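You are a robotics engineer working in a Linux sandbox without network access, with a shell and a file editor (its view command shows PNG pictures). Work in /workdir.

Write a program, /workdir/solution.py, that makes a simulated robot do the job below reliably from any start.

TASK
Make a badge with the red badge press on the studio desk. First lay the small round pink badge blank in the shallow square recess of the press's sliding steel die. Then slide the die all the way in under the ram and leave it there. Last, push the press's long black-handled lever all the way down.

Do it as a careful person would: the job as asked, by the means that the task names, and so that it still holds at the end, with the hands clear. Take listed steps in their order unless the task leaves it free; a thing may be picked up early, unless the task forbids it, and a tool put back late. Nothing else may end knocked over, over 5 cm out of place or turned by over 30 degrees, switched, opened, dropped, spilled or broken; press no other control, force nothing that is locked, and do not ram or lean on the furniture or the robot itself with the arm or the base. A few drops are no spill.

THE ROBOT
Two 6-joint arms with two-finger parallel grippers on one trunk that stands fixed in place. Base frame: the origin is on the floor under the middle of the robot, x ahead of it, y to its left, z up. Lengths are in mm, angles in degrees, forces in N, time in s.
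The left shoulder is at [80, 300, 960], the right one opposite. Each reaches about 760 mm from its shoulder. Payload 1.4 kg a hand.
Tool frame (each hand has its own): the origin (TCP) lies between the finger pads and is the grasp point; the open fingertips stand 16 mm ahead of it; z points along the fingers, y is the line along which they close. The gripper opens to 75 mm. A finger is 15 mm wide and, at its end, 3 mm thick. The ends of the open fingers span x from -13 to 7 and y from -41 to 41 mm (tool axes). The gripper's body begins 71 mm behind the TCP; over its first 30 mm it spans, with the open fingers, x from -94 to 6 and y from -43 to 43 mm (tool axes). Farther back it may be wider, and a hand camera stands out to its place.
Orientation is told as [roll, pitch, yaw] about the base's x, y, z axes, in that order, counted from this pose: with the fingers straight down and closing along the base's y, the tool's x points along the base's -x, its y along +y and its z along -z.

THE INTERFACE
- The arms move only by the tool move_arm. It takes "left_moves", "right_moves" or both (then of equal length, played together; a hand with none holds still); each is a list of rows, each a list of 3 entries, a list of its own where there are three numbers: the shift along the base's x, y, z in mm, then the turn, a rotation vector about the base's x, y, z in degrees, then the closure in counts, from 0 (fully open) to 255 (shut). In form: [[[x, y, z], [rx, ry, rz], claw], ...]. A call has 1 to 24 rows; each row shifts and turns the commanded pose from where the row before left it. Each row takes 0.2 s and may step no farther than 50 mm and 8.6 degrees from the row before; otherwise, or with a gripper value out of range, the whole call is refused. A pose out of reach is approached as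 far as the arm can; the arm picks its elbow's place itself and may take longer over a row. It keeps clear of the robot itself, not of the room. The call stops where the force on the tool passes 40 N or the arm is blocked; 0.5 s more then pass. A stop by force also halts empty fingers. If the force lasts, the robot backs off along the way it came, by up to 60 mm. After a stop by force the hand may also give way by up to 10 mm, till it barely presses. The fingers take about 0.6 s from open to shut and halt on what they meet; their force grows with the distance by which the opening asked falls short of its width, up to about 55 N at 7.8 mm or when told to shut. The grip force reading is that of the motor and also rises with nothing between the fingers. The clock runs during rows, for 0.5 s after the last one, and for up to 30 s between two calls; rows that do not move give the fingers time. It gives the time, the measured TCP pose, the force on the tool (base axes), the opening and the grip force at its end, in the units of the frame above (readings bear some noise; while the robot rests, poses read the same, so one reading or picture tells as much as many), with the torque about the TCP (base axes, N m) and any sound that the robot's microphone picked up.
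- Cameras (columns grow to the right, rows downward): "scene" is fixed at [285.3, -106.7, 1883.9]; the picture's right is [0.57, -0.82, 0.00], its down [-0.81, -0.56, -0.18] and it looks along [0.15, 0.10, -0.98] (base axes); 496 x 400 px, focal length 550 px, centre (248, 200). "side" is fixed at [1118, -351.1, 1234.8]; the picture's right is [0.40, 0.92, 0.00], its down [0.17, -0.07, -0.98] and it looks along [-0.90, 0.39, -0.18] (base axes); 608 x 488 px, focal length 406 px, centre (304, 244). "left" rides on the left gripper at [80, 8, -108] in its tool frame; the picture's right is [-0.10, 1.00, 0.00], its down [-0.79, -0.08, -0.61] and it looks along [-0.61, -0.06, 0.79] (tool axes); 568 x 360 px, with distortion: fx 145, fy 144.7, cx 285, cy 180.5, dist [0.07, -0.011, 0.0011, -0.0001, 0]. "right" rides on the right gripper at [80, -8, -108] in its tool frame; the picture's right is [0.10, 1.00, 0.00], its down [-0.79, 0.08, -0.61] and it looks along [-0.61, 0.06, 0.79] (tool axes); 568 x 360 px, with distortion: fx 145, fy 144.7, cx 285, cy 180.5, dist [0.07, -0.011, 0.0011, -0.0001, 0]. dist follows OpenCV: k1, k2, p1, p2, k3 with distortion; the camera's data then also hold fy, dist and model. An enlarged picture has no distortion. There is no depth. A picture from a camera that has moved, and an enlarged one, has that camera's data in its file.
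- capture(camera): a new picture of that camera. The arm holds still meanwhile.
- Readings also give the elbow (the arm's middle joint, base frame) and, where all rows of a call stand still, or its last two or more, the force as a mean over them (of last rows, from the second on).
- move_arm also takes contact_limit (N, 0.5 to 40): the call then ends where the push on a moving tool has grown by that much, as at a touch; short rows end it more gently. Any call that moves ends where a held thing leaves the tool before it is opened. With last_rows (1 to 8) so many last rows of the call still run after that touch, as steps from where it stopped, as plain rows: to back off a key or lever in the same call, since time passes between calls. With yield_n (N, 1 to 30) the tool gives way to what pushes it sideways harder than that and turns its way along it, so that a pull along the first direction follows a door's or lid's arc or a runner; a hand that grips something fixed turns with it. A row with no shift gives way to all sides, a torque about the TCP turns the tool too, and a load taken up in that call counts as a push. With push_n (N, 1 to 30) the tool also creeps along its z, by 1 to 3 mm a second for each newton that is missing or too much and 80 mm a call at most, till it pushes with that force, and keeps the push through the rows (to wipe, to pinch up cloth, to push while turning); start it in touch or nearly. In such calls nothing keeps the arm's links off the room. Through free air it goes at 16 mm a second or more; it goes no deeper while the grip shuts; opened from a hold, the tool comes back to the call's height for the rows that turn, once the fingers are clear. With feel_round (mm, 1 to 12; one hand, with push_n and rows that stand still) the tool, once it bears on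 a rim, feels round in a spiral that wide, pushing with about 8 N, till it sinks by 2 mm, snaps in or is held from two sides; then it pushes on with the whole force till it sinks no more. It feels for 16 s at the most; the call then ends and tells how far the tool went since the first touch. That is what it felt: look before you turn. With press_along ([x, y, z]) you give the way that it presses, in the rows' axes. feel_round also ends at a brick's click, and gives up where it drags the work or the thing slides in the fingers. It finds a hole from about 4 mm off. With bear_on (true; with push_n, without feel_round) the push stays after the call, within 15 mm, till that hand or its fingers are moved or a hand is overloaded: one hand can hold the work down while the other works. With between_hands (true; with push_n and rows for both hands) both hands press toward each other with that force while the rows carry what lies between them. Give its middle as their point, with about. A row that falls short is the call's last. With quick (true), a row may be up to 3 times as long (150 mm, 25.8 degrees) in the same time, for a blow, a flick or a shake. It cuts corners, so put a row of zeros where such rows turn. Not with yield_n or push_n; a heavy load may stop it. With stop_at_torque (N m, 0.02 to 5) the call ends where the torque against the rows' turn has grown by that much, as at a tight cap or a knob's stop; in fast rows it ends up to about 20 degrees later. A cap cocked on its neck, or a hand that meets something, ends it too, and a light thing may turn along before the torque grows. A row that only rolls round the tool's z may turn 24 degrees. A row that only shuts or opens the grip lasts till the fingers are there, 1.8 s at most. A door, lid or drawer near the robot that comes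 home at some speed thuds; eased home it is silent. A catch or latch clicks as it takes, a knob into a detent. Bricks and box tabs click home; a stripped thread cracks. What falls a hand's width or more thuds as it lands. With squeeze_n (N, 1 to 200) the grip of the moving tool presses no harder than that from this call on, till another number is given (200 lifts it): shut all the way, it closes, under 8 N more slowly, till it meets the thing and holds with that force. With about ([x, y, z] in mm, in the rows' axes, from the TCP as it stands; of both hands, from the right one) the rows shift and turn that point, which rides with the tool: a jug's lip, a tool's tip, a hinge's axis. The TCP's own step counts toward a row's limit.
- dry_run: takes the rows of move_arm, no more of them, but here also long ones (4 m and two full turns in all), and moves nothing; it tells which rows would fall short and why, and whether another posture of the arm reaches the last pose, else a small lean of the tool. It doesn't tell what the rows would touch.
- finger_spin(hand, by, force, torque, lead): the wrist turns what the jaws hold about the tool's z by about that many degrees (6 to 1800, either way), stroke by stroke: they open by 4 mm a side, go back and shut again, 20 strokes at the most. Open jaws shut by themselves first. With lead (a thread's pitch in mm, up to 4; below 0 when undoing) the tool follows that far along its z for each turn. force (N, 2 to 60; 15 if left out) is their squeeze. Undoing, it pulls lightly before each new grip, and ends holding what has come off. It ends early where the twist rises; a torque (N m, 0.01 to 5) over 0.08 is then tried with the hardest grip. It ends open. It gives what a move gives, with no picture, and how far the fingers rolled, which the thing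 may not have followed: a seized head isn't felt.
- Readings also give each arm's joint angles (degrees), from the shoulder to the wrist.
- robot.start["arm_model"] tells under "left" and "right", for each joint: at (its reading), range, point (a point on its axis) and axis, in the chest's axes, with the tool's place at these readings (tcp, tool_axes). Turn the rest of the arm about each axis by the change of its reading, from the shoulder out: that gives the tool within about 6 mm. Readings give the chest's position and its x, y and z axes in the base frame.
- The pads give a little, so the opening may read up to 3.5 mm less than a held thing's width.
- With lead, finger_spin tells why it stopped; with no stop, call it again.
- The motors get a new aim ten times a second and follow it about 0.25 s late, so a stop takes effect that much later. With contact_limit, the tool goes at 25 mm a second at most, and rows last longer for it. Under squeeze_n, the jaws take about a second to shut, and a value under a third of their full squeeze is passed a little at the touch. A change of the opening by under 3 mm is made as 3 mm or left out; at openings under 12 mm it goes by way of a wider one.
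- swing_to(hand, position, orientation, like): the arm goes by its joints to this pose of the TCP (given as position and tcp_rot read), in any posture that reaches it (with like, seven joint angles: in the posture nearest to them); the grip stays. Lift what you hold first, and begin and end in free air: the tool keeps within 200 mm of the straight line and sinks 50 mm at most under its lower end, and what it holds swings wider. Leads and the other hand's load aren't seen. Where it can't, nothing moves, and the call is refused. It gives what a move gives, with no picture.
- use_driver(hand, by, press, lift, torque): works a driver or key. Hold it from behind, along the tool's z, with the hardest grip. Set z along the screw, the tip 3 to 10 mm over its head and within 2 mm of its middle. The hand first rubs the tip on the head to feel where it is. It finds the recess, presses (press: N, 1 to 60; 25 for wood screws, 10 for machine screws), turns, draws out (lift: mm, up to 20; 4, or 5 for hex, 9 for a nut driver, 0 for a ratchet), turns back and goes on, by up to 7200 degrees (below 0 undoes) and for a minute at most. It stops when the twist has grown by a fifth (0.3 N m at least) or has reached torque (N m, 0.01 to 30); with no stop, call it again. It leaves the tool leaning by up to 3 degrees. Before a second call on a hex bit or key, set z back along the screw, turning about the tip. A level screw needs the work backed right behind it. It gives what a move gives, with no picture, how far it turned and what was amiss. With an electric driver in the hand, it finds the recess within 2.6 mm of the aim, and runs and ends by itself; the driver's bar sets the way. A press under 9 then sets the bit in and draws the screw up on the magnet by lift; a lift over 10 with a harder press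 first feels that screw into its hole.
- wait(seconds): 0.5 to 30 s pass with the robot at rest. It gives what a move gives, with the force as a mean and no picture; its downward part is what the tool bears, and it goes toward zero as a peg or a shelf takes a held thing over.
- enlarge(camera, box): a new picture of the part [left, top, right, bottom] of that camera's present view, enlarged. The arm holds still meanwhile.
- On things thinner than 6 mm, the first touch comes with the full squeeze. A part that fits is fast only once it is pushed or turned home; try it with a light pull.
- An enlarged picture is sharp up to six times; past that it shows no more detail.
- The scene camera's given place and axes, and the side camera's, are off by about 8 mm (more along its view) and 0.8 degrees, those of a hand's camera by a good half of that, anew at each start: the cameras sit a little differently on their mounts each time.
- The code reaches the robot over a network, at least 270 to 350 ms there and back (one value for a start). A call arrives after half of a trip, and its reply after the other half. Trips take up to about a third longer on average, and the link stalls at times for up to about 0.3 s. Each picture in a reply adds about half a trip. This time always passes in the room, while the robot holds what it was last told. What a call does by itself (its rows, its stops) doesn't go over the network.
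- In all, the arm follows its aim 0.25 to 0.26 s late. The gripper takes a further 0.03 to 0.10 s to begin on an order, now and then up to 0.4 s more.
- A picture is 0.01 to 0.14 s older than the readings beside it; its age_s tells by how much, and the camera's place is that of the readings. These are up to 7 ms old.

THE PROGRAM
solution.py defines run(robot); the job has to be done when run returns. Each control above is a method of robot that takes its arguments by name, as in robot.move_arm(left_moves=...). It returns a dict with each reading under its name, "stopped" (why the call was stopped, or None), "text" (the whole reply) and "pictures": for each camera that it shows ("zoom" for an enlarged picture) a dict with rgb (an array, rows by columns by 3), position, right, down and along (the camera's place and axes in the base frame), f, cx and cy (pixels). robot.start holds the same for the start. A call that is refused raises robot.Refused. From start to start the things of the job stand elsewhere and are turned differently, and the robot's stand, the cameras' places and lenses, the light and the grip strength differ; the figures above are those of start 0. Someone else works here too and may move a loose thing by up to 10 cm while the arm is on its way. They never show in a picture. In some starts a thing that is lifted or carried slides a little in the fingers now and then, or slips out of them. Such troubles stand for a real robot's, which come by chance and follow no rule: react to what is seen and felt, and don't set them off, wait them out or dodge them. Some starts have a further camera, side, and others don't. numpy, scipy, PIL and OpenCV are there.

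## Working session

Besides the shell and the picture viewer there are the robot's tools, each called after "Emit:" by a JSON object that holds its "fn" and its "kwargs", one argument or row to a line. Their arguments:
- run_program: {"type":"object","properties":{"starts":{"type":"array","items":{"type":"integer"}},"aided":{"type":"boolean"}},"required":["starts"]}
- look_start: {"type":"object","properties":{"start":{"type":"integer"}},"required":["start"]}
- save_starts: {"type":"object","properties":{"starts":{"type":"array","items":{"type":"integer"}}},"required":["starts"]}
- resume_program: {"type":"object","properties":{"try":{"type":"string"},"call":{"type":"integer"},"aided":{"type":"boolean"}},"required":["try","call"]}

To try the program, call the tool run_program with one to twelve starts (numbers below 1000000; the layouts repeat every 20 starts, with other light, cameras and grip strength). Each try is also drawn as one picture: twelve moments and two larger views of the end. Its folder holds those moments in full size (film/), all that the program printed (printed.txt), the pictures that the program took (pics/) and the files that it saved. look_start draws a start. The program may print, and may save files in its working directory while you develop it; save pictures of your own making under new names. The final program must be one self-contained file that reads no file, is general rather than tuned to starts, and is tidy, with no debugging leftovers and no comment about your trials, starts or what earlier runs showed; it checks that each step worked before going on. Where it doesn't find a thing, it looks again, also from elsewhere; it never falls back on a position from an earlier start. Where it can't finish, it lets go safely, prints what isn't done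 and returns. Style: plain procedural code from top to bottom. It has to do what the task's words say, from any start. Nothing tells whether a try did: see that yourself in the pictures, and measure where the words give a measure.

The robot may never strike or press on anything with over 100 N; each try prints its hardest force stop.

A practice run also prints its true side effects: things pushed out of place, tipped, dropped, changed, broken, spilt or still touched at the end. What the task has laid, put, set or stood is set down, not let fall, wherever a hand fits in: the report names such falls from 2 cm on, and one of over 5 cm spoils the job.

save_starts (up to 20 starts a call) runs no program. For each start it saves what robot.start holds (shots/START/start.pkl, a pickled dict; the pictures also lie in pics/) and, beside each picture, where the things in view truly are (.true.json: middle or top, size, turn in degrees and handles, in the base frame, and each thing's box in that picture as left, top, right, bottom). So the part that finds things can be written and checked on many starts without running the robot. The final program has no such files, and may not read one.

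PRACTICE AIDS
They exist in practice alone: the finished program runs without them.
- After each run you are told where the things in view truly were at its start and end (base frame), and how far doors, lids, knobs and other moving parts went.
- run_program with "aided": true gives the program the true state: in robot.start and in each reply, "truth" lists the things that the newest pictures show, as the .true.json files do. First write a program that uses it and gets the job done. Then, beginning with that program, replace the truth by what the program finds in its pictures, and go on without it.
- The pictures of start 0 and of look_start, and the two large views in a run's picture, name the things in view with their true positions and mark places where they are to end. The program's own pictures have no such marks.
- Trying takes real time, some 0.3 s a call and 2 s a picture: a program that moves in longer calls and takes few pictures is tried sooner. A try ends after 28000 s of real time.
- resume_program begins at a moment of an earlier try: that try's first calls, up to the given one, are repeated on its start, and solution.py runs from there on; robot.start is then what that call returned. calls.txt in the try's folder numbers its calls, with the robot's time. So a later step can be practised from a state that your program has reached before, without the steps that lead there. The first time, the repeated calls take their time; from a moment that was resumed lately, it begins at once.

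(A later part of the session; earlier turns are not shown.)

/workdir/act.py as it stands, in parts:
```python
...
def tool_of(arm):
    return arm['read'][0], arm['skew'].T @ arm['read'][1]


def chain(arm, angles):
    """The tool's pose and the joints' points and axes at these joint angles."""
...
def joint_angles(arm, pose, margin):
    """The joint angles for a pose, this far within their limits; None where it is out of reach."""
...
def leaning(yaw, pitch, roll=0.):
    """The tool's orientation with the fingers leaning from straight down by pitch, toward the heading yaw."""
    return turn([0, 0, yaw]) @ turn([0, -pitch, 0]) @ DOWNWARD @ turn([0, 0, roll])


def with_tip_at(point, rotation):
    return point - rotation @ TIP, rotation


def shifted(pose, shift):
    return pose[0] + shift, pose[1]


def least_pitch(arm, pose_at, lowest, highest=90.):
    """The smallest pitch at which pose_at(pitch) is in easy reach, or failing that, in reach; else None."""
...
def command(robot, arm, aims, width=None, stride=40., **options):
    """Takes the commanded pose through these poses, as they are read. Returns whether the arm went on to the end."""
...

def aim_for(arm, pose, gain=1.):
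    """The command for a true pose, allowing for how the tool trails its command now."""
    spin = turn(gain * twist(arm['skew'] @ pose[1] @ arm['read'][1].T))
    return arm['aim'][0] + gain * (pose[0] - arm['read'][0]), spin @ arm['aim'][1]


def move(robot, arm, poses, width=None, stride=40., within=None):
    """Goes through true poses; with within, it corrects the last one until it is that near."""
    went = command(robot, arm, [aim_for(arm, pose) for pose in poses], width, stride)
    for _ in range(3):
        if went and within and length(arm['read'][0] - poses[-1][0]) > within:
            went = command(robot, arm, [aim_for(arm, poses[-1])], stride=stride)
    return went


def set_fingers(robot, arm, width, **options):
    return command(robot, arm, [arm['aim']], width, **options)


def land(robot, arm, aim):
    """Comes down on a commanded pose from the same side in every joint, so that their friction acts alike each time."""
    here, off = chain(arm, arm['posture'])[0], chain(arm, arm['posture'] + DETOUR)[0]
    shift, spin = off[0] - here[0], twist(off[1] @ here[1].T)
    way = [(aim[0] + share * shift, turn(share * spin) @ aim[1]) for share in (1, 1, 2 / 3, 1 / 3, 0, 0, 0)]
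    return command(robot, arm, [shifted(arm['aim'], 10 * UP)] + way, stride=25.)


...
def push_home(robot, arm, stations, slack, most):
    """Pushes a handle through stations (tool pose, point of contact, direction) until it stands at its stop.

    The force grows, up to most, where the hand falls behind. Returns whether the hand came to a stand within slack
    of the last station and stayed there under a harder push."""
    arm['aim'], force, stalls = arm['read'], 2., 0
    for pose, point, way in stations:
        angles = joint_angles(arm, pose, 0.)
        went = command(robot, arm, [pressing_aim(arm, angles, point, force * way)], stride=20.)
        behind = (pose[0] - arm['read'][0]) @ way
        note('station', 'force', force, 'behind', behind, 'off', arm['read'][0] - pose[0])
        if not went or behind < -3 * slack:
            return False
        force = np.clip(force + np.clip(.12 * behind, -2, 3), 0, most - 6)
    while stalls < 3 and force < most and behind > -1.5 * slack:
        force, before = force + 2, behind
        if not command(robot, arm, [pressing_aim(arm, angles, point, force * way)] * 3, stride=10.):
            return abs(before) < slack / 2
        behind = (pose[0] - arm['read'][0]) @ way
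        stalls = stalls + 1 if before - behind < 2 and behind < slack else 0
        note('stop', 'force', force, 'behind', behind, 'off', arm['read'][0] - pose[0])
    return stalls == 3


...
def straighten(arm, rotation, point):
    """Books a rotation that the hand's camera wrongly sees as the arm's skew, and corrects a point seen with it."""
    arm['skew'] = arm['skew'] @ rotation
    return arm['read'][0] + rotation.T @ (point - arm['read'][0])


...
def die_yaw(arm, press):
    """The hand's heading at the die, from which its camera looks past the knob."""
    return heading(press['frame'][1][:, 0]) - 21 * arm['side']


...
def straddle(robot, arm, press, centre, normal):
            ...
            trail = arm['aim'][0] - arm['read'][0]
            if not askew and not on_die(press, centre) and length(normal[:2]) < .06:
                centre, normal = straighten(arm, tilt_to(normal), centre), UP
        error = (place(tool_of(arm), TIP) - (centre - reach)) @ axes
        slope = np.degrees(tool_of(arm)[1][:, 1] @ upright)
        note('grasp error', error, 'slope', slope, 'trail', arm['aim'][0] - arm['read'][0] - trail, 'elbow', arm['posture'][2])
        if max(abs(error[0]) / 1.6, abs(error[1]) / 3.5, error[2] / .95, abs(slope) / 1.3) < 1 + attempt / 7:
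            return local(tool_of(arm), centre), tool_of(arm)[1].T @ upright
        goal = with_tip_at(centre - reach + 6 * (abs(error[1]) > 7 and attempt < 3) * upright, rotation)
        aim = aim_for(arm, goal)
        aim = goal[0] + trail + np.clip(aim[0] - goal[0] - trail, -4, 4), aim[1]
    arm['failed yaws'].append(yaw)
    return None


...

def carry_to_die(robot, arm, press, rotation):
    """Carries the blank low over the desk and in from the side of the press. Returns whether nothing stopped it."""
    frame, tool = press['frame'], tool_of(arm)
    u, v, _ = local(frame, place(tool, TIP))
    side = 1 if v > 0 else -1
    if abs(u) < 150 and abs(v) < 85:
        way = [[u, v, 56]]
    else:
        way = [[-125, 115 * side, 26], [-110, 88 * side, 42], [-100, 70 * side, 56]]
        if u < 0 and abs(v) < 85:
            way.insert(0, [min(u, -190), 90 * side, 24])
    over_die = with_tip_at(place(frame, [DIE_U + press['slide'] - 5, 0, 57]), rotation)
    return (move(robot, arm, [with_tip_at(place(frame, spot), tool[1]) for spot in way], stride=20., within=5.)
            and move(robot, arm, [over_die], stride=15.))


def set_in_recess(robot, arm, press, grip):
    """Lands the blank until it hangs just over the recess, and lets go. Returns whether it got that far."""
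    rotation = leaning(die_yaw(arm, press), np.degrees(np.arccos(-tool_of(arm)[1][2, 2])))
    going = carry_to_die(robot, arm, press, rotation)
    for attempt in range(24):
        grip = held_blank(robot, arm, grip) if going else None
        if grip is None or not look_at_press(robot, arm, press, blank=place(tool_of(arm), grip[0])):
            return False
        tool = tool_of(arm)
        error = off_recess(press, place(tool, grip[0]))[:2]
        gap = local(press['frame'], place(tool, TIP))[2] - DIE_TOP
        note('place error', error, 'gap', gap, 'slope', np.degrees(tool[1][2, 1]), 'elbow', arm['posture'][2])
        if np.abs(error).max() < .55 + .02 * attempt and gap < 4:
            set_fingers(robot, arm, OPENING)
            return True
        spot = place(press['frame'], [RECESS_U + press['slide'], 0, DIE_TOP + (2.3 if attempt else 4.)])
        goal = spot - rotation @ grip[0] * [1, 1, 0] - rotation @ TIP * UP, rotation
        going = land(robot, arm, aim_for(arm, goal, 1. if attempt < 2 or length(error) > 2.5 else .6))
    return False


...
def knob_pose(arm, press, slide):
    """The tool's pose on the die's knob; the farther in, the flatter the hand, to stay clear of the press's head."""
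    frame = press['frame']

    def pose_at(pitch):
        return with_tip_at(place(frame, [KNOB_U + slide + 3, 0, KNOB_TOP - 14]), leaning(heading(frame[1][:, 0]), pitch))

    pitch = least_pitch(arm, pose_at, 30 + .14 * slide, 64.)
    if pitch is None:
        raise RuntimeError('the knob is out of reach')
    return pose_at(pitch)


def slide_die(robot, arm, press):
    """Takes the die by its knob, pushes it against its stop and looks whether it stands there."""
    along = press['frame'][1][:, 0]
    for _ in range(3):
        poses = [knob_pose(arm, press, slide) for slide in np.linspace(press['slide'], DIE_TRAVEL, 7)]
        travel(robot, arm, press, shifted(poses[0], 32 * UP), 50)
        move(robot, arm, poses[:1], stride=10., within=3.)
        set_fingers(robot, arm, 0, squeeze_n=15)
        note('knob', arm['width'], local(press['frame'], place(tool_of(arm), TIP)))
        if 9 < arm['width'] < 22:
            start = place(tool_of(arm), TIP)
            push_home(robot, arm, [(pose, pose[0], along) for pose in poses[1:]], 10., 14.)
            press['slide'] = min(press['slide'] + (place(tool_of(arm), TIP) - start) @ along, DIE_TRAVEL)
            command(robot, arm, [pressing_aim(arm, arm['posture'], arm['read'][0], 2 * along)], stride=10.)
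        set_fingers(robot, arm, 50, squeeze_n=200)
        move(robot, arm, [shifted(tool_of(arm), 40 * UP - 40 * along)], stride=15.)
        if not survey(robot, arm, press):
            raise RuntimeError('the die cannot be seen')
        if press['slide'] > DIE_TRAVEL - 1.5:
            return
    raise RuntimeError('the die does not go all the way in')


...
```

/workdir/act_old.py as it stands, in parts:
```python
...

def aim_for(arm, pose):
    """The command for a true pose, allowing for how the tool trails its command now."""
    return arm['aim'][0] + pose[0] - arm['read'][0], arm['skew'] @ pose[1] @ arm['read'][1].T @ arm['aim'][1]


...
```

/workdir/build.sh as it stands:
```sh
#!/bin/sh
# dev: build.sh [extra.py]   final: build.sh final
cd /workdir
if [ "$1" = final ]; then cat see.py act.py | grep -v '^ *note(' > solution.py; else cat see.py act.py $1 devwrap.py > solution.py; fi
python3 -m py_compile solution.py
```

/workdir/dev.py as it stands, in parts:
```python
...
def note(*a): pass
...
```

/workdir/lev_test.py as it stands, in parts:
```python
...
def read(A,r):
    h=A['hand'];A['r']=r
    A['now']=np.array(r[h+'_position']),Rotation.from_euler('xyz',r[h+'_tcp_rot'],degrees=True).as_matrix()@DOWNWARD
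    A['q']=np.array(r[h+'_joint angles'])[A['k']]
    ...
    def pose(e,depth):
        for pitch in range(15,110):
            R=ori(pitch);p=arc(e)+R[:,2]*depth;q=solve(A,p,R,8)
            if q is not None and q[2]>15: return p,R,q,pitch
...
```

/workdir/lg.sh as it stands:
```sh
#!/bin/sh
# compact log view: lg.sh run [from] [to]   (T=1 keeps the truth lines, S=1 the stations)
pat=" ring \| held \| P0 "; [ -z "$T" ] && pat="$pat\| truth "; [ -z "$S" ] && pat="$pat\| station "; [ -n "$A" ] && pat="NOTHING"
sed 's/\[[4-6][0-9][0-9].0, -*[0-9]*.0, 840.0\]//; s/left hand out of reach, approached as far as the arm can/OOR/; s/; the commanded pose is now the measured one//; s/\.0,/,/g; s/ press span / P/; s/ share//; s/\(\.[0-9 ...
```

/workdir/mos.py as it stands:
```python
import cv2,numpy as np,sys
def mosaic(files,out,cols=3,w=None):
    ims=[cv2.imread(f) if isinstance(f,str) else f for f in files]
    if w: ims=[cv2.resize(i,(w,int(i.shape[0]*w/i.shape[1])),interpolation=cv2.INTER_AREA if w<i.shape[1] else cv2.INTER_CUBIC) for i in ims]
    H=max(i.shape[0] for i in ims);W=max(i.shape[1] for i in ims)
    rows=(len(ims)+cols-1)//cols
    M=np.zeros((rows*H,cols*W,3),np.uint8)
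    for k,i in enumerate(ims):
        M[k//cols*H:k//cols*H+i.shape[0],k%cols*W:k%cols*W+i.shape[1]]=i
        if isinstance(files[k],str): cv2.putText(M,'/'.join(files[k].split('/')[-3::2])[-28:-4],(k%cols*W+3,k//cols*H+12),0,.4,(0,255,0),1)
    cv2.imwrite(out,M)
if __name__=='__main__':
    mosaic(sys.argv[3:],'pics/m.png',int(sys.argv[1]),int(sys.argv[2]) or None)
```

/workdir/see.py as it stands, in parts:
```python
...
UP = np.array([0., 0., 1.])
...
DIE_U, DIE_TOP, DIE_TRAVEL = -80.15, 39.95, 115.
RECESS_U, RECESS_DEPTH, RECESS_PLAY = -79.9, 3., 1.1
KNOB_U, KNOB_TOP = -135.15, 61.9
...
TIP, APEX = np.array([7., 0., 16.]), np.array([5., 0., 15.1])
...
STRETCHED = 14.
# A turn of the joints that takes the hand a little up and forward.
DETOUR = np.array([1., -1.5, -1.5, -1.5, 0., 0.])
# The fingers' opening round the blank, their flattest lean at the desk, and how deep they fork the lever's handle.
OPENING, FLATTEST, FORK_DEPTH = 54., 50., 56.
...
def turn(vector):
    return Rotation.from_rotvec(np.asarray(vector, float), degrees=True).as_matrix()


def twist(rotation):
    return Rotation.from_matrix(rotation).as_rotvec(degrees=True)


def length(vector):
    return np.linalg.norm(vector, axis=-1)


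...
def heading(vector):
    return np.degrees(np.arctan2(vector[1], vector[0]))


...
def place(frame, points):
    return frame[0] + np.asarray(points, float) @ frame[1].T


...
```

```bash
cd /workdir && T=1 S=1 ./lg.sh 019_start11 106 152; echo; T=1 S=1 ./lg.sh 019_start12 50 78
```

```text
#107 travel [-134.1 -0.0 97.1] miss [-0.3 0.5 2.6] elbow 46.60
#112   truth 150.0 [573, -78, 784.0] 0 0.3 -0.0 
#112 knob 16.0 [-132.7 1.3 44.3]
#113   truth 151.2 [580, -85, 784.0] 0 10.6 -0.0 
#113 station force 2.0 behind 8.3 off [-4.8 6.9 -2.7]
#114   truth 152.6 [595, -99, 784.0] 0 31.1 -0.0 
#114 station force 3.0 behind 5.2 off [-2.9 4.5 -2.3]
#115   truth 153.6 [608, -113, 784.0] 0 50.7 -0.0 
#115 station force 3.6 behind 3.5 off [-1.5 3.4 -1.5]
#116   truth 154.7 [620, -125, 784.0] 0 67.4 -0.0 
#116 station force 4.0 behind 4.1 off [-3.0 2.8 -0.3]
#117   truth 155.7 [634, -139, 784.0] 0 87.0 -0.0 
#117 station force 4.5 behind 2.3 off [-2.5 0.7 0.9]
#118   truth 156.8 [647, -152, 784.0] 0 105.6 -0.0 
#118 station force 4.8 behind 1.3 off [-1.9 -0.0 1.8]
#119   truth 158.4 [649, -154, 784.0] 0 107.7 -0.0 
#119 stop force 7.0 behind -0.9 off [-0.3 -1.7 2.5]
#120   truth 160.0 [650, -155, 784.0] 0 109.1 -0.0 
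#120 stop force 9.0 behind -2.8 off [0.5 -3.5 3.0]
#121   truth 161.5 [651, -156, 784.0] 0 111.1 -0.0 
#121 stop force 11.0 behind -4.7 off [1.9 -4.7 3.3]
#122   truth 162.9 [651, -156, 784.0] 0 111.2 -0.0 
#122 stop force 13.0 behind -4.7 off [1.9 -4.7 3.3]
#123   truth 165.2 [652, -157, 784.0] 0 112.0 -0.0 
#127 travel [-120.1 11.9 131.5] miss [0.8 -0.4 4.2] elbow 46.10
#130 travel [-28.8 0.0 94.3] miss [-0.8 -0.2 0.8] elbow 45.20
#132 knob 16.0 [-17.2 -1.6 44.9]
#133   truth 184.5 [653, -158, 784.0] 0 113.5 -0.0 
#133 station force 2.0 behind -3.0 off [0.9 -3.2 -2.6]
#134   truth 185.5 [653, -158, 784.0] 0 113.6 -0.0 
#134 station force 1.6 behind -2.9 off [1.6 -2.5 -2.6]
#135 station force 1.2 behind -2.6 off [1.3 -2.3 -2.4]
#136   truth 187.6 [653, -158, 784.0] 0 113.7 -0.0 
#136 station force 0.9 behind -2.0 off [1.9 -0.9 -3.1]
#137   truth 188.7 [653, -158, 784.0] 0 114.0 -0.0 
#137 station force 0.7 behind -2.6 off [2.1 -1.5 -2.3]
#138 station force 0.4 behind -2.2 off [1.9 -1.1 -2.7]
#139   truth 191.4 [653, -158, 784.0] 0 114.2 -0.0 
#139 stop force 2.1 behind -2.5 off [1.6 -1.9 -2.4]
#140   truth 193.0 [654, -159, 784.0] 0 114.8 -0.0 
#140 stop force 4.1 behind -3.6 off [1.8 -3.3 -2.0]
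#141   truth 194.6 [654, -159, 784.0] 0 115.0 -0.0 
#141 stop force 6.1 behind -4.5 off [1.5 -4.8 -1.6]
#146 travel [-120.1 11.9 131.5] miss [1.4 -0.9 4.4] elbow 46.20
#149 handle was [588.3 -132.9 1127.8]
#150 handle now [591.0 -129.4 1155.6]

#51 seat [-0.6 0.0 0.8] tilt 0.16
#52 travel [-133.9 -0.0 97.2] miss [2.8 0.3 2.2] elbow 80.00
#55 knob 15.9 [-133.2 -1.7 44.0]
#56   truth 78.9 [478, -125, 784.0] 0 16.6 -0.0 
#56 station force 2.0 behind 2.8 off [-2.8 1.1 -2.8]
#57   truth 80.0 [492, -138, 784.0] 0 35.8 -0.0 
#57 station force 2.3 behind 2.6 off [-1.5 2.1 -1.2]
#58   truth 81.1 [506, -153, 784.0] 0 56.3 -0.0 
#58 station force 2.6 behind 0.8 off [-0.1 0.9 0.1]
#59   truth 82.1 [520, -167, 784.0] 0 76.0 -0.0 
#59 station force 2.7 behind 0.0 off [0.0 0.1 1.9]
#60   truth 83.3 [534, -181, 784.0] 0 95.6 -0.0 
#60 station force 2.7 behind -0.3 off [0.0 -0.4 3.4]
#61   truth 84.4 [548, -194, 784.0] 0 115.0 -0.0 
#61 station force 2.7 behind -1.1 off [-0.3 -1.9 4.8]
#62 stop force 4.5 behind -1.0 off [0.5 -0.8 4.8]
#63 stop force 6.5 behind -1.4 off [1.3 -0.6 5.4]
#64 stop force 8.5 behind -1.7 off [1.8 -0.6 5.9]
#69 travel [-117.9 11.1 132.1] miss [0.9 -0.2 1.1] elbow 74.30
#73 handle was [477.3 -183.9 1134.9]
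#74 handle now [470.4 -174.1 1143.0]
#76 fork [10.7 -29.9 365.7] 18.00
#77 back [-0.9 -0.6 -5.9]
```

```bash
cd /workdir && for r in 019_start11 019_start12 019_start7 019_start8; do grep -B0 -A3 "handle was" runs/$r/out.txt | grep -v truth | cut -c1-150; done; cat show.py; grep -n "fork\|back \|down" runs/019_start7/out.txt | head
```

```text
#149 handle was [588.39 -132.92 1127.86]
#150 press span 0 share 0.81 slide 114.03 shift [5.68 1.41 11.94] turn [-0.54 0.35 1.36]
#150 handle now [591.05 -129.43 1155.62]
#73 handle was [477.31 -183.93 1134.98]
#74 press span 0 share 0.81 slide 115.80 shift [-10.08 -6.27 7.44] turn [-1.15 0.79 -0.51]
#74 handle now [470.40 -174.12 1143.03]
#76 fork [10.77 -29.95 365.79] 18.00
--
#80 handle was [470.40 -174.12 1143.03]
#81 press span 0 share 0.70 slide 115.72 shift [0.61 -0.27 -0.32] turn [0.04 0.08 -0.00]
#81 press span 10 share 0.70 slide 115.72 shift [0.61 -0.27 -0.32] turn [0.04 0.08 -0.00]
#81 handle now [471.15 -174.97 1142.73]
--
#87 handle was [471.15 -174.97 1142.73]
#88 press span 0 share 0.76 slide 115.77 shift [0.03 -0.06 0.72] turn [0.14 0.05 0.02]
#88 handle now [471.47 -175.91 1143.43]
#90 fork [10.73 -30.00 364.50] 17.70
#119 handle was [484.47 -170.63 1124.34]
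#120 press span 0 share 0.94 slide 115.77 shift [2.03 -6.86 -3.29] turn [-1.74 0.87 -0.85]
#120 handle now [486.38 -165.56 1121.82]
#122 fork [14.24 -25.93 367.61] 17.90
--
#126 handle was [486.38 -165.56 1121.82]
#127 press span 0 share 0.91 slide 115.35 shift [-0.30 0.55 0.49] turn [0.15 0.13 0.05]
#127 handle now [487.40 -165.92 1122.30]
#129 fork [13.32 -30.43 366.72] 17.90
--
#133 handle was [487.40 -165.92 1122.30]
#134 press span 0 share 0.91 slide 115.79 shift [0.01 -0.01 -0.27] turn [-0.10 -0.06 -0.03]
#134 handle now [487.05 -165.31 1122.00]
#136 fork [13.24 -27.01 367.23] 17.90
#110 handle was [523.42 -204.57 1123.14]
#111 press span 0 share 0.82 slide 115.56 shift [0.15 4.95 -2.16] turn [0.41 -0.21 1.42]
#111 handle now [526.11 -204.48 1120.75]
import pickle,cv2,sys
from mos import mosaic
L=pickle.load(open(sys.argv[1]+'/log.pkl','rb'))
ims=[]
for i in map(int,sys.argv[3:]):
    im=list(L[i][2]['pictures'].values())[0]['rgb'][...,::-1].copy()
    if im.shape[0]>360: im=cv2.resize(im,(int(im.shape[1]*360/im.shape[0]),360),interpolation=cv2.INTER_AREA)
    elif L[i][1]['camera'] in('left','right'): im=im[::-1,::-1].copy()
    cv2.putText(im,str(i),(3,14),0,.5,(0,255,0),1);ims.append(im)
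mosaic(ims,'pics/m.png',int(sys.argv[2]))
149:#122 fork [14.24 -25.93 367.61] 17.90
150:#123 back [0.28 0.95 -8.07]
154:#129 fork [13.32 -30.43 366.72] 17.90
155:#130 back [-1.94 -1.40 -7.36]
159:#136 fork [13.24 -27.01 367.23] 17.90
160:#137 back [-0.39 0.99 -9.65]
```

```bash
cd /workdir && sed -n '/^def lever_station/,/^# ------.*the job/p' runs/019_start11/solution.py | head -48; tail -5 runs/019_start11/out.txt | cut -c1-200; python3 show.py runs/019_start11 1 150
```

```text
def lever_station(arm, press, rise, depth):
    """The tool's pose with the lever's handle this deep between the fingers, the handle's place and its way down."""
    frame = press['frame']
    cosine, sine = np.cos(np.radians(rise)), np.sin(np.radians(rise))
    handle = place(frame, [PIVOT_U - LEVER_LENGTH * cosine, -28 * arm['side'], PIVOT_Z + LEVER_LENGTH * sine])

    def pose_at(pitch):
        rotation = leaning(heading(frame[1][:, 0]), pitch, 90 * arm['side'])
        return handle + depth * rotation[:, 2], rotation

    pitch = least_pitch(arm, pose_at, 16 + .55 * rise, 85.)
    if pitch is None:
        raise RuntimeError('the lever is out of reach')
    return pose_at(pitch), handle, frame[1] @ [-sine, 0, -cosine]


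def before_lever(arm, press):
    """The tool's pose with the open fingers a little short of the lever's handle."""
    fork = lever_station(arm, press, LEVER_UP, FORK_DEPTH - 10)[0]
    return shifted(fork, -fork[1][:, 2] * (FORK_DEPTH + 50))


def push_lever(robot, arm, press):
    """Forks the lever's handle, pushes it down to its stop, eases it up again and draws the hand out."""
    axes = press['frame'][1]
    below = shifted(before_lever(arm, press), axes @ [-70, 0, -70])
    move(robot, arm, [shifted(tool_of(arm), axes @ [-40, 0, 80]), below], 72)
    for _ in range(3):
        move(robot, arm, [before_lever(arm, press)], within=5.)
        note('handle was', lever_station(arm, press, LEVER_UP, 0)[1])
        look_at_press(robot, arm, press, rough=True)
        note('handle now', lever_station(arm, press, LEVER_UP, 0)[1])
        stations = [lever_station(arm, press, rise, FORK_DEPTH) for rise in np.linspace(LEVER_UP, LEVER_DOWN, 10)[1:]]
        fork, before = lever_station(arm, press, LEVER_UP, FORK_DEPTH - 10)[0], before_lever(arm, press)
        move(robot, arm, [before, fork], stride=15., within=6.)
        set_fingers(robot, arm, 0, squeeze_n=6)
        note('fork', local(press['frame'], arm['read'][0]), arm['width'])
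        down, back = False, [fork]
        if 20 < arm['width'] < 42:
            set_fingers(robot, arm, arm['width'] + 4, squeeze_n=200)
            down = push_home(robot, arm, stations, 12., 34.)
            note('down', down)
            back = [pose for pose, *_ in stations[::-1] if pose[0][2] > arm['read'][0][2]] + back
        command(robot, arm, [(pose[0], arm['skew'] @ pose[1]) for pose in back], 72, 12., squeeze_n=200)
        note('back', arm['read'][0] - fork[0])
        move(robot, arm, [before, below], stride=20.)
        if down:
            return
#146 travel [-120.14 11.97 131.57] miss [1.48 -0.93 4.43] elbow 46.20
#147 press span 0 share 0.90 slide 116.62 shift [-0.42 0.23 0.54] turn [-0.06 -0.10 0.15]
#149 handle was [588.39 -132.92 1127.86]
#150 press span 0 share 0.81 slide 114.03 shift [5.68 1.41 11.94] turn [-0.54 0.35 1.36]
#150 handle now [591.05 -129.43 1155.62]
```

View /workdir/pics/m.png

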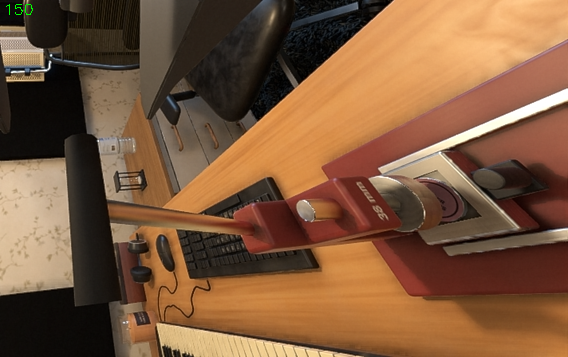

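```bash
cd /workdir && python3 - <<'E'
exec(open('see.py').read())
skew=turn([1,2,3]);read=turn([20,40,-60]);frame=turn([0,0,-45])
for n in range(1,33):
    camera=skew.T@read; eye=turn([.1,.2,0])@frame.T@camera; skew=skew@(camera@eye.T)@frame.T
    if n in(10,20,26,28,30,32): print(n,np.abs(skew@skew.T-np.eye(3)).max())
E
cp see.py see_v3.py; cp act.py act_v3.py
python3 - <<'E'
def sub(f,a,b):
    s=open(f).read(); assert s.count(a)==1,(a,s.count(a)); open(f,'w').write(s.replace(a,b))
sub('see.py','DETOUR = np.array([1., -1.5, -1.5, -1.5, 0., 0.])','DETOUR = np.array([1., -3.5, 2.5, -2., 0., 0.])')
sub('see.py','takes the hand a little up and forward.','takes the hand a little up, and is wider than the play that their friction leaves.')
sub('act.py',"    arm['skew'] = arm['skew'] @ rotation\n","    arm['skew'] = turn(twist(arm['skew'] @ rotation))\n")
sub('act.py',"for share in (1, 1, 2 / 3, 1 / 3, 0, 0, 0)]\n    return command(robot, arm, [shifted(arm['aim'], 10 * UP)] + way, stride=25.)",
 "for share in (1, 1, 1, .8, .6, .4, .2, 0, 0, 0)]\n    return command(robot, arm, [shifted(arm['aim'], 14 * UP)] + way)")
sub('act.py','''def move(robot, arm, poses,''','''def nudged(arm, shift, slope=0.):
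    """The command changed by the least turn of the joints that shifts the fingertips and slopes the line between them."""
    tool, points, axes = chain(arm, arm['posture'])
    jacobian = np.c_[np.radians(np.cross(axes, place(tool, TIP) - points)), np.cross(axes, tool[1][:, 1]) @ UP].T
    after = chain(arm, arm['posture'] + np.linalg.pinv(jacobian) @ np.r_[shift, slope])[0]
    return arm['aim'][0] + after[0] - tool[0], after[1] @ tool[1].T @ arm['aim'][1]


def move(robot, arm, poses,''')
sub('act.py','''def aim_for(arm, pose, gain=1.):
    """The command for a true pose, allowing for how the tool trails its command now."""
    spin = turn(gain * twist(arm['skew'] @ pose[1] @ arm['read'][1].T))
    return arm['aim'][0] + gain * (pose[0] - arm['read'][0]), spin @ arm['aim'][1]
''','''def aim_for(arm, pose):
    """The command for a true pose, allowing for how the tool trails its command now."""
    return arm['aim'][0] + pose[0] - arm['read'][0], pose[1] @ tool_of(arm)[1].T @ arm['aim'][1]
''')
sub('act.py','''        goal = with_tip_at(centre - reach + 6 * (abs(error[1]) > 7 and attempt < 3) * upright, rotation)
        aim = aim_for(arm, goal)
        aim = goal[0] + trail + np.clip(aim[0] - goal[0] - trail, -4, 4), aim[1]
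''','''        goal = centre - reach + 6 * (abs(error[1]) > 7 and attempt < 3) * upright
        strain = arm['aim'][0] - arm['read'][0] - trail
        shift = goal - place(tool_of(arm), TIP) + np.clip(strain, -4, 4) - strain
        aim = nudged(arm, shift, -slope) if attempt else aim_for(arm, with_tip_at(goal, rotation))
''')
sub('act.py','''        if np.abs(error).max() < .55 + .02 * attempt and gap < 4:
            set_fingers(robot, arm, OPENING)
            return True
        spot = place(press['frame'], [RECESS_U + press['slide'], 0, DIE_TOP + (2.3 if attempt else 4.)])
        goal = spot - rotation @ grip[0] * [1, 1, 0] - rotation @ TIP * UP, rotation
        going = land(robot, arm, aim_for(arm, goal, 1. if attempt < 2 or length(error) > 2.5 else .6))
''','''        if np.abs(error).max() < .55 + .02 * attempt and gap < 4.2:
            set_fingers(robot, arm, OPENING)
            return True
        shift = press['frame'][1] @ np.r_[-error, (2.6 if attempt else 4.) - gap]
        going = land(robot, arm, nudged(arm, shift * (1. if attempt < 2 or length(shift) > 4 else .55)))
''')
sub('act.py','''    rotation = leaning(die_yaw(arm, press), np.degrees(np.arccos(-tool_of(arm)[1][2, 2])))
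    going = carry_to_die(robot, arm, press, rotation)
''','''    going = carry_to_die(robot, arm, press)
''')
sub('act.py','def carry_to_die(robot, arm, press, rotation):','def carry_to_die(robot, arm, press):')
sub('act.py','''    over_die = with_tip_at(''','''    rotation = leaning(die_yaw(arm, press), np.degrees(np.arccos(-tool[1][2, 2])))
    over_die = with_tip_at(''')
sub('act.py','''    while stalls < 3 and force < most and behind > -1.5 * slack:
        force, before = force + 2, behind
        if not command(''','''    while stalls < 3 and force < most and behind > -1.5 * slack:
        force, before = force + 2, behind
        angles = joint_angles(arm, shifted(pose, max(4 - behind, 0) * way), 0.)
        if angles is None or not command(''')
sub('act.py','before - behind < 2 and behind < slack','before - behind < slack / 6 and behind < slack')
sub('act.py','''    """The tool's pose on the die's knob; the farther in, the flatter the hand, to stay clear of the press's head."""
    frame = press['frame']

    def pose_at(pitch):
        return with_tip_at(place(frame, [KNOB_U + slide + 3, 0, KNOB_TOP - 14]), leaning(heading(frame[1][:, 0]), pitch))

    pitch = least_pitch(arm, pose_at, 30 + .14 * slide, 64.)
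''','''    """The tool's pose on the die's knob; a flat hand pushes best and stays clear of the press's head."""
    point = place(press['frame'], [KNOB_U + slide + 3, 0, KNOB_TOP - 14])

    def pose_at(pitch):
        return with_tip_at(point, leaning(heading(press['frame'][1][:, 0]), pitch))

    far = length((point - arm['points'][0])[:2])
    pitch = least_pitch(arm, pose_at, max(30 + .14 * slide, min(far / 9, 54)), 64.)
''')
sub('act.py',"np.linspace(press['slide'], DIE_TRAVEL, 7)]","np.linspace(press['slide'], DIE_TRAVEL + 4, 7)]")
sub('act.py','''        if 9 < arm['width'] < 22:
            start = place(tool_of(arm), TIP)
            push_home(robot, arm, [(pose, pose[0], along) for pose in poses[1:]], 10., 14.)
''','''        home = False
        if 9 < arm['width'] < 22:
            start = place(tool_of(arm), TIP)
            home = push_home(robot, arm, [(pose, pose[0], along) for pose in poses[1:]], 7., 16.)
            note('home', home)
''')
sub('act.py',"        if press['slide'] > DIE_TRAVEL - 1.5:\n            return\n","        if press['slide'] > DIE_TRAVEL - (.5 if attempt == 0 else 1.2) and (home or attempt > 0):\n            return\n")
sub('act.py',"    for _ in range(3):\n        poses = [knob_pose","    for attempt in range(4):\n        poses = [knob_pose")
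E
grep -n "aim_for" act.py
```

```text
10 1.7596812895703806e-11
20 1.039073213249253e-06
26 0.0007577954144539767
28 0.006842639535315165
30 0.06344497894682366
32 0.7560483259800788
126:def aim_for(arm, pose):
141:    went = command(robot, arm, [aim_for(arm, pose) for pose in poses], width, stride)
144:            went = command(robot, arm, [aim_for(arm, poses[-1])], stride=stride)
477:    aim = aim_for(arm, with_tip_at(centre - reach + 7 * upright, rotation))
497:        aim = nudged(arm, shift, -slope) if attempt else aim_for(arm, with_tip_at(goal, rotation))
```

```bash
cd /workdir && ./build.sh && echo ok
```

```text
ok
```

Emit:
{"fn": "run_program", "kwargs": {
  "starts": [11,8,2],
  "aided": true
}}

```text
start 11: the program ran to its end; ended at 185 s after 112 calls; force stops 0; side effects: none; picture: runs/023_start11/film.png
truly, at the start (base frame, mm): badge blank middle [628.0, 181.0, 747.0], turned 128.0 degrees; badge press die cup top [573.0, -78.0, 782.0], turned -135.0 degrees; badge press die middle [570.0, -75.0, 774.0], slid to 0.0 (shut 0.0, open 115.0); badge press lever middle [628.0, -133.0, 1084.0], turned to -0.0 degrees (shut 0.0, open 55.0); plectrum middle [425.0, -126.0, 746.0], turned -135.0 degrees; badge press ram middle [654.0, -159.0, 845.0], slid to 0.0 (shut 0.0, open 29.0); badge press middle [629.0, -134.0, 840.0], turned -135.0 degrees
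truly, at the end (base frame, mm): badge blank middle [654.0, -159.0, 784.0], turned 73.0 degrees; badge press die cup top [654.0, -159.0, 782.0], turned -135.0 degrees; badge press die middle [651.0, -156.0, 774.0], slid to 115.0 (shut 0.0, open 115.0); badge press lever middle [629.0, -134.0, 1084.0], turned to -0.0 degrees (shut 0.0, open 55.0); badge press ram middle [654.0, -159.0, 845.0], slid to 0.0 (shut 0.0, open 29.0); plectrum middle [425.0, -126.0, 746.0], turned -135.0 degrees; badge press middle [629.0, -134.0, 840.0], turned -135.0 degrees; keyboard pitch wheel middle [822.0, -56.0, 804.0], turned to -0.0 degrees (shut -40.0, open 40.0); keyboard modulation wheel middle [837.0, -71.0, 804.0], turned to -0.0 degrees (shut -40.0, open 40.0); c two key middle [855.0, -93.0, 798.0], slid to -0.0 (shut 0.0, open 9.0)
truly, parts that move: badge press die slides from 0 (shut) to 115 (open) mm: 0 at the start, 0 to 115 on the way, 115 at the end; badge press lever turns from 0 (shut) to 55 (open) degrees: -0 at the start, -0 to 51.2 on the way, -0 at the end; badge press ram slides from 0 (shut) to 29 (open) mm: 0 at the start, 0 to 27 on the way, 0 at the end; keyboard pitch wheel turns from -40 (shut) to 40 (open) degrees: -0 at the start, -0 to -0 on the way, -0 at the end; keyboard modulation wheel turns from -40 (shut) to 40 (open) degrees: -0 at the start, -0 to -0 on the way, -0 at the end; c two key slides from 0 (shut) to 9 (open) mm: -0 at the start, -0 to -0 on the way, -0 at the end; d two key slides from 0 (shut) to 9 (open) mm: -0 at the start, -0 to -0 on the way, -0 at the end; c sharp two key slides from 0 (shut) to 9 (open) mm: -0 at the start, -0 to -0 on the way, -0 at the end
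Done: the blank lies in the recess, the die is in and the lever has been all the way down.

start 8: the program ran to its end; ended at 161 s after 105 calls; force stops 0; side effects: none; picture: runs/023_start8/film.png
truly, at the start (base frame, mm): badge blank middle [468.0, -18.0, 747.0], turned -36.0 degrees; badge press die cup top [502.0, -148.0, 782.0], turned -135.0 degrees; badge press die middle [499.0, -145.0, 774.0], slid to 0.0 (shut 0.0, open 115.0); badge press lever middle [558.0, -204.0, 1084.0], turned to -0.0 degrees (shut 0.0, open 55.0); plectrum middle [354.0, -197.0, 746.0], turned -135.0 degrees; badge press ram middle [583.0, -230.0, 845.0], slid to 0.0 (shut 0.0, open 29.0); badge press middle [559.0, -205.0, 840.0], turned -135.0 degrees; keyboard pitch wheel middle [752.0, -127.0, 804.0], turned to -0.0 degrees (shut -40.0, open 40.0); keyboard modulation wheel middle [767.0, -141.0, 804.0], turned to -0.0 degrees (shut -40.0, open 40.0); near monitor speaker middle [799.0, 209.0, 960.0], turned -14.0 degrees; c two key middle [784.0, -164.0, 798.0], slid to -0.0 (shut 0.0, open 9.0); d two key middle [796.0, -187.0, 798.0], slid to -0.0 (shut 0.0, open 9.0); speaker wedge middle [793.0, 183.0, 781.0], turned -14.0 degrees; e two key middle [819.0, -199.0, 798.0], slid to -0.0 (shut 0.0, open 9.0)
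truly, at the end (base frame, mm): badge blank middle [584.0, -230.0, 784.0], turned -64.0 degrees; badge press die cup top [583.0, -230.0, 782.0], turned -135.0 degrees; badge press die middle [580.0, -227.0, 774.0], slid to 115.0 (shut 0.0, open 115.0); badge press lever middle [558.0, -204.0, 1084.0], turned to -0.0 degrees (shut 0.0, open 55.0); badge press ram middle [583.0, -230.0, 845.0], slid to 0.0 (shut 0.0, open 29.0); badge press middle [559.0, -205.0, 840.0], turned -135.0 degrees; plectrum middle [354.0, -197.0, 746.0], turned -135.0 degrees; keyboard pitch wheel middle [752.0, -127.0, 804.0], turned to -0.0 degrees (shut -40.0, open 40.0); keyboard modulation wheel middle [767.0, -141.0, 804.0], turned to -0.0 degrees (shut -40.0, open 40.0); c two key middle [784.0, -164.0, 798.0], slid to -0.0 (shut 0.0, open 9.0); d two key middle [796.0, -187.0, 798.0], slid to -0.0 (shut 0.0, open 9.0)
truly, parts that move: badge press die slides from 0 (shut) to 115 (open) mm: 0 at the start, 0 to 115 on the way, 115 at the end; badge press lever turns from 0 (shut) to 55 (open) degrees: -0 at the start, -0 to 51.1 on the way, -0 at the end; badge press ram slides from 0 (shut) to 29 (open) mm: 0 at the start, 0 to 27 on the way, 0 at the end; keyboard pitch wheel turns from -40 (shut) to 40 (open) degrees: -0 at the start, -0 to -0 on the way, -0 at the end; keyboard modulation wheel turns from -40 (shut) to 40 (open) degrees: -0 at the start, -0 to -0 on the way, -0 at the end; c two key slides from 0 (shut) to 9 (open) mm: -0 at the start, -0 to -0 on the way, -0 at the end; d two key slides from 0 (shut) to 9 (open) mm: -0 at the start, -0 to -0 on the way, -0 at the end; e two key slides from 0 (shut) to 9 (open) mm: -0 at the start, -0 to -0 on the way, -0 at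 the end
Done: the blank lies in the recess, the die is in and the lever has been all the way down.

start 2: the program ran to its end; ended at 210 s after 137 calls; force stops 0; side effects: none; picture: runs/023_start2/film.png
truly, at the start (base frame, mm): badge blank middle [405.0, 434.0, 747.0], turned 153.0 degrees; badge press die cup top [360.0, 300.0, 782.0], turned -90.0 degrees; badge press die middle [355.0, 300.0, 774.0], slid to 0.0 (shut 0.0, open 115.0); badge press lever middle [439.0, 300.0, 1084.0], turned to -0.0 degrees (shut 0.0, open 55.0); plectrum middle [290.0, 161.0, 746.0], turned -90.0 degrees; badge press ram middle [475.0, 300.0, 845.0], slid to 0.0 (shut 0.0, open 29.0); badge press middle [440.0, 300.0, 840.0], turned -90.0 degrees; keyboard pitch wheel middle [521.0, 492.0, 804.0], turned to -0.0 degrees (shut -40.0, open 40.0); keyboard modulation wheel middle [542.0, 492.0, 804.0], turned to -0.0 degrees (shut -40.0, open 40.0); c two key middle [570.0, 488.0, 798.0], slid to -0.0 (shut 0.0, open 9.0); d two key middle [595.0, 481.0, 798.0], slid to -0.0 (shut 0.0, open 9.0); c sharp two key middle [584.0, 519.0, 804.0], slid to -0.0 (shut 0.0, open 9.0); e two key middle [620.0, 488.0, 798.0], slid to -0.0 (shut 0.0, open 9.0); d sharp two key middle [607.0, 519.0, 804.0], slid to -0.0 (shut 0.0, open 9.0); f two key middle [641.0, 488.0, 798.0], slid to -0.0 (shut 0.0, open 9.0); g two key middle [666.0, 481.0, 798.0], slid to -0.0 (shut 0.0, open 9.0)
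truly, at the end (base frame, mm): badge blank middle [476.0, 300.0, 784.0], turned 111.0 degrees; badge press die cup top [475.0, 300.0, 782.0], turned -90.0 degrees; badge press die middle [471.0, 300.0, 774.0], slid to 114.8 (shut 0.0, open 115.0); badge press lever middle [439.0, 300.0, 1084.0], turned to -0.0 degrees (shut 0.0, open 55.0); badge press ram middle [475.0, 300.0, 845.0], slid to 0.0 (shut 0.0, open 29.0); badge press middle [440.0, 300.0, 840.0], turned -90.0 degrees; plectrum middle [290.0, 161.0, 746.0], turned -90.0 degrees; keyboard pitch wheel middle [521.0, 492.0, 804.0], turned to -0.0 degrees (shut -40.0, open 40.0); keyboard modulation wheel middle [542.0, 492.0, 804.0], turned to -0.0 degrees (shut -40.0, open 40.0); c two key middle [570.0, 488.0, 798.0], slid to -0.0 (shut 0.0, open 9.0); d two key middle [595.0, 481.0, 798.0], slid to -0.0 (shut 0.0, open 9.0); c sharp two key middle [584.0, 519.0, 804.0], slid to -0.0 (shut 0.0, open 9.0); e two key middle [620.0, 488.0, 798.0], slid to -0.0 (shut 0.0, open 9.0); d sharp two key middle [607.0, 519.0, 804.0], slid to -0.0 (shut 0.0, open 9.0); f two key middle [641.0, 488.0, 798.0], slid to -0.0 (shut 0.0, open 9.0); g two key middle [666.0, 481.0, 798.0], slid to -0.0 (shut 0.0, open 9.0)
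truly, parts that move: badge press die slides from 0 (shut) to 115 (open) mm: 0 at the start, 0 to 115 on the way, 114.8 at the end; badge press lever turns from 0 (shut) to 55 (open) degrees: -0 at the start, -0 to -0 on the way, -0 at the end; badge press ram slides from 0 (shut) to 29 (open) mm: 0 at the start, 0 to 0 on the way, 0 at the end; keyboard pitch wheel turns from -40 (shut) to 40 (open) degrees: -0 at the start, -0 to -0 on the way, -0 at the end; keyboard modulation wheel turns from -40 (shut) to 40 (open) degrees: -0 at the start, -0 to -0 on the way, -0 at the end; c two key slides from 0 (shut) to 9 (open) mm: -0 at the start, -0 to -0 on the way, -0 at the end; d two key slides from 0 (shut) to 9 (open) mm: -0 at the start, -0 to -0 on the way, -0 at the end; c sharp two key slides from 0 (shut) to 9 (open) mm: -0 at the start, -0 to -0 on the way, -0 at the end
Not done: sliding the die in, pushing the lever down (the die does not go all the way in).
```

```bash
cd /workdir && ./lg.sh 023_start2 | grep -E "place|grasp|seat|knob|stop|home|P10|travel"; grep "press span" runs/023_start2/out.txt | tail -8 | cut -c1-120; T=1 ./lg.sh 023_start2 50 | grep truth | tail -12; for s in 11 8; do echo; ./lg.sh 023_start$s | grep -E "place|grasp|seat|knob|stop|home|fork|down|back|!!"; grep "press span" runs/023_start$s/out.txt | tail -3 | cut -c1-120; done
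```

```text
#4 travel [-117.9 11.1 132.1] miss [0.0 0.9 -0.1] elbow 145.60
#5 P10 0.9 slide 0.1 shift [-4.0 -1.3 18.9] turn [0.2 -2.3 -0.8]
#7 travel [-99.0 150.5 45.4] miss [1.2 2.3 3.3] elbow 132.50
#13 travel [-139.0 -130.5 45.4] miss [3.0 -1.8 3.3] elbow 143.10
#19 travel [-174.0 140.6 45.4] miss [2.9 1.9 3.6] elbow 148.50
#25 travel [-50.3 129.1 62.4] miss [4.1 0.4 3.1] elbow 130.50
#26 seat [43.9 140.1 -37.3] tilt 0.89
#29 grasp error [4.6 0.1 9.0] slope -0.5 trail [0.0 0.0 0.0] elbow 129.80
#31 grasp error [-0.6 -0.6 0.4] slope -0.1 trail [0.4 0.6 -0.0] elbow 130.80
#39 place error [-1.2 3.3] gap 21.4 slope -0.3 elbow 142.60
#42 place error [-0.0 -4.5] gap 5.8 slope -0.1 elbow 142.40
#45 place error [-0.2 0.7] gap 1.8 slope -0.3 elbow 142.20
#48 place error [-0.5 0.8] gap 1.9 slope -0.2 elbow 142.30
#51 place error [0.6 0.7] gap 2.5 slope -0.1 elbow 141.90
#54 place error [-0.3 0.6] gap 2.2 slope -0.3 elbow 142.20
#57 place error [0.5 0.1] gap 2.1 slope -0.2 elbow 141.90
#62 seat [0.6 -0.0 0.6] tilt 0.11
#63 travel [-134.0 -0.0 97.2] miss [2.4 0.9 1.9] elbow 152.30
#66 knob 15.8 [-132.5 0.3 46.7]
#73 stop force 4.8 behind 0.3 off [-0.3 0.4 3.6]
#74 stop force 6.8 behind -1.1 off [1.1 0.7 3.3]
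#75 stop force 8.8 behind -2.8 off [2.8 0.6 3.5]
#76 stop force 10.8 behind -6.0 off [6.0 0.4 3.7]
#77 home False
#81 travel [-117.9 11.1 132.1] miss [-3.8 -0.2 -1.4] elbow 146.90
#83 travel [-23.8 0.0 96.0] miss [-1.3 1.8 1.7] elbow 147.00
#86 knob 15.8 [-18.5 -0.6 45.9]
#93 stop force 5.5 behind 2.5 off [-2.5 0.0 -0.8]
#94 stop force 7.5 behind 2.0 off [-2.0 0.0 -0.4]
#95 stop force 9.5 behind 1.2 off [-1.2 -0.4 -0.3]
#95 home True
#99 travel [-117.9 11.1 132.1] miss [-4.9 -0.3 -1.6] elbow 147.10
#101 travel [-29.1 -0.0 96.1] miss [1.0 1.4 2.5] elbow 144.90
#103 knob 15.8 [-22.2 -1.4 47.6]
#110 stop force 6.9 behind 6.6 off [-6.6 -0.3 0.5]
#111 stop force 8.9 behind 3.6 off [-3.6 -0.3 0.5]
#112 stop force 10.9 behind 3.4 off [-3.4 -0.4 0.5]
#113 stop force 12.9 behind 3.3 off [-3.3 -0.4 0.5]
#114 stop force 14.9 behind 3.1 off [-3.1 -0.0 0.6]
#114 home True
#118 travel [-117.9 11.1 132.1] miss [-4.0 0.1 -1.2] elbow 145.40
#120 travel [-28.5 0.0 96.1] miss [0.3 0.9 1.2] elbow 145.20
#122 knob 15.8 [-20.7 -1.6 49.5]
#129 stop force 5.7 behind 2.5 off [-2.5 -0.1 0.8]
#130 home True
#134 travel [-117.9 11.1 132.1] miss [-4.3 0.0 -2.5] elbow 145.50
#51 press span 0 share 0.82 slide -0.07 shift [0.06 -0.43 -0.49] turn [0.01 -0.00 -0.01]
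#54 press span 0 share 0.88 slide 0.02 shift [-0.11 0.30 0.52] turn [-0.01 -0.01 0.04]
#57 press span 0 share 0.82 slide -0.01 shift [-0.28 -0.25 -0.33] turn [-0.01 0.00 0.01]
#61 press span 0 share 0.93 slide 0.09 shift [0.37 0.08 0.51] turn [-0.03 -0.03 -0.02]
#82 press span 0 share 0.88 slide 114.97 shift [0.11 1.84 1.79] turn [0.33 -0.09 0.00]
#100 press span 0 share 0.84 slide 109.45 shift [6.78 0.16 0.22] turn [0.10 0.29 -0.07]
#119 press span 0 share 0.83 slide 110.11 shift [-0.73 -0.06 -0.10] turn [-0.08 -0.08 0.01]
#135 press span 0 share 0.86 slide 110.07 shift [-0.02 0.04 -0.02] turn [0.03 0.13 -0.08]
#55   truth 83.5 [361, 300, 789.0] 0 0.0 -0.0 
#58   truth 86.1 [361, 300, 784.0] 0 0.0 -0.0 
#67   truth 99.8 [377, 300, 784.0] 0 16.3 -0.0 
#68   truth 101.0 [398, 300, 784.0] 0 37.1 -0.0 
#69   truth 102.1 [418, 300, 784.0] 0 57.0 -0.0 
#70   truth 103.1 [437, 300, 784.0] 0 76.0 -0.0 
#71   truth 104.2 [457, 300, 784.0] 0 96.2 -0.0 
#72   truth 105.2 [476, 300, 784.0] 0 115.0 -0.0 
#77   truth 113.6 [475, 300, 784.0] 0 114.0 -0.0 
#88   truth 132.9 [476, 300, 784.0] 0 114.7 -0.0 
#90   truth 135.2 [476, 300, 784.0] 0 115.0 -0.0 
#130   truth 199.5 [476, 300, 784.0] 0 114.8 -0.0 

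#17 seat [-146.1 230.3 -35.4] tilt 0.76
#20 grasp error [-1.1 -0.3 6.6] slope -0.4 trail [0.0 0.0 0.0] elbow 86.10
#22 grasp error [1.6 0.5 0.3] slope -0.0 trail [-1.6 0.0 -0.3] elbow 83.80
#31 place error [-6.9 1.3] gap 11.2 slope 1.4 elbow 47.30
#34 place error [2.8 -6.8] gap 8.5 slope 1.7 elbow 45.10
#37 place error [-0.5 -1.1] gap 1.8 slope 1.6 elbow 45.60
#40 place error [-0.4 -0.1] gap 1.1 slope 1.6 elbow 45.60
#45 seat [-0.6 -0.1 0.7] tilt 0.06
#50 knob 16.0 [-132.5 -0.6 47.3]
#57 stop force 4.2 behind 0.1 off [-1.5 -1.3 2.6]
#58 stop force 6.2 behind -2.2 off [0.1 -3.1 2.5]
#59 stop force 8.2 behind -4.5 off [1.7 -4.7 2.6]
#60 stop force 10.2 behind -9.6 off [5.1 -8.5 3.7]
#61 home False
#72 knob 16.0 [-17.3 -0.7 45.5]
#79 stop force 5.3 behind 1.1 off [-1.7 -0.1 -1.7]
#80 stop force 7.3 behind 0.3 off [-1.3 -0.8 -1.2]
#81 stop force 9.3 behind -1.5 off [-0.1 -2.3 -1.1]
#82 stop force 11.3 behind -3.1 off [1.0 -3.4 -0.8]
#83 stop force 13.3 behind -5.9 off [3.1 -5.3 -0.5]
#84 stop force 15.3 behind -9.7 off [5.6 -8.1 0.2]
#85 stop force 17.3 behind -13.6 off [8.5 -10.7 0.7]
#85 home False
#96 fork [7.4 -27.5 381.7] 18.7 pitch 90.2 elbow 47.10
#107 stop force 9.7 behind -2.5 off [-12.2 10.1 -1.5]
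#108 stop force 11.7 behind -3.6 off [-12.2 11.1 -2.5]
#109 stop force 13.7 behind -4.4 off [-12.7 11.1 -3.3]
#109 down True
#111 back [0.1 -1.3 -3.8]
#67 press span 0 share 0.91 slide 115.75 shift [-0.39 -0.64 -1.89] turn [0.07 0.08 -0.11]
#91 press span 0 share 0.89 slide 115.79 shift [-0.35 0.88 -0.10] turn [0.01 0.01 0.05]
#94 press span 0 share 0.96 slide 115.36 shift [0.66 -1.34 -0.36] turn [-0.17 0.33 0.94]

#19 seat [-117.8 70.7 -37.8] tilt 0.75
#22 grasp error [3.8 1.4 10.2] slope -0.5 trail [0.0 0.0 0.0] elbow 104.20
#24 grasp error [0.1 -0.3 -0.4] slope -0.1 trail [0.1 -0.0 0.3] elbow 103.60
#33 place error [-4.8 3.5] gap 17.7 slope 0.8 elbow 52.20
#36 place error [0.3 -5.9] gap 3.5 slope 1.1 elbow 51.30
#39 place error [-0.0 0.5] gap 4.9 slope 1.0 elbow 51.90
#42 place error [-0.2 -1.2] gap 3.5 slope 1.0 elbow 51.40
#45 place error [-0.4 -0.8] gap 1.1 slope 0.8 elbow 51.20
#48 place error [-0.0 0.9] gap 4.0 slope 1.0 elbow 51.80
#51 place error [-0.7 -0.2] gap 2.6 slope 0.9 elbow 51.90
#54 place error [-0.5 1.2] gap 2.2 slope 0.9 elbow 51.70
#57 place error [0.1 0.5] gap 2.6 slope 1.0 elbow 52.40
#62 seat [0.1 0.6 0.7] tilt 0.05
#68 knob 15.9 [-133.4 0.7 44.2]
#75 stop force 5.0 behind 2.2 off [-1.0 2.1 -0.9]
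#76 stop force 7.0 behind 1.6 off [-0.7 1.6 -0.6]
#77 stop force 9.0 behind 1.1 off [-0.5 1.0 -0.1]
#77 home True
#89 fork [8.9 -26.7 383.5] 18.6 pitch 92.2 elbow 43.90
#100 stop force 9.9 behind -1.4 off [-9.3 14.8 -0.2]
#101 stop force 11.9 behind -2.1 off [-9.7 15.2 -0.9]
#102 stop force 13.9 behind -2.9 off [-10.3 15.3 -1.7]
#102 down True
#104 back [-1.8 -0.2 -3.7]
#61 press span 0 share 0.96 slide -0.03 shift [0.37 -0.39 1.00] turn [-0.17 -0.05 -0.10]
#83 press span 0 share 0.73 slide 115.72 shift [-1.01 0.86 -1.66] turn [0.07 0.11 -0.06]
#87 press span 0 share 0.90 slide 115.49 shift [0.50 4.02 -1.70] turn [0.52 -0.04 1.44]
```

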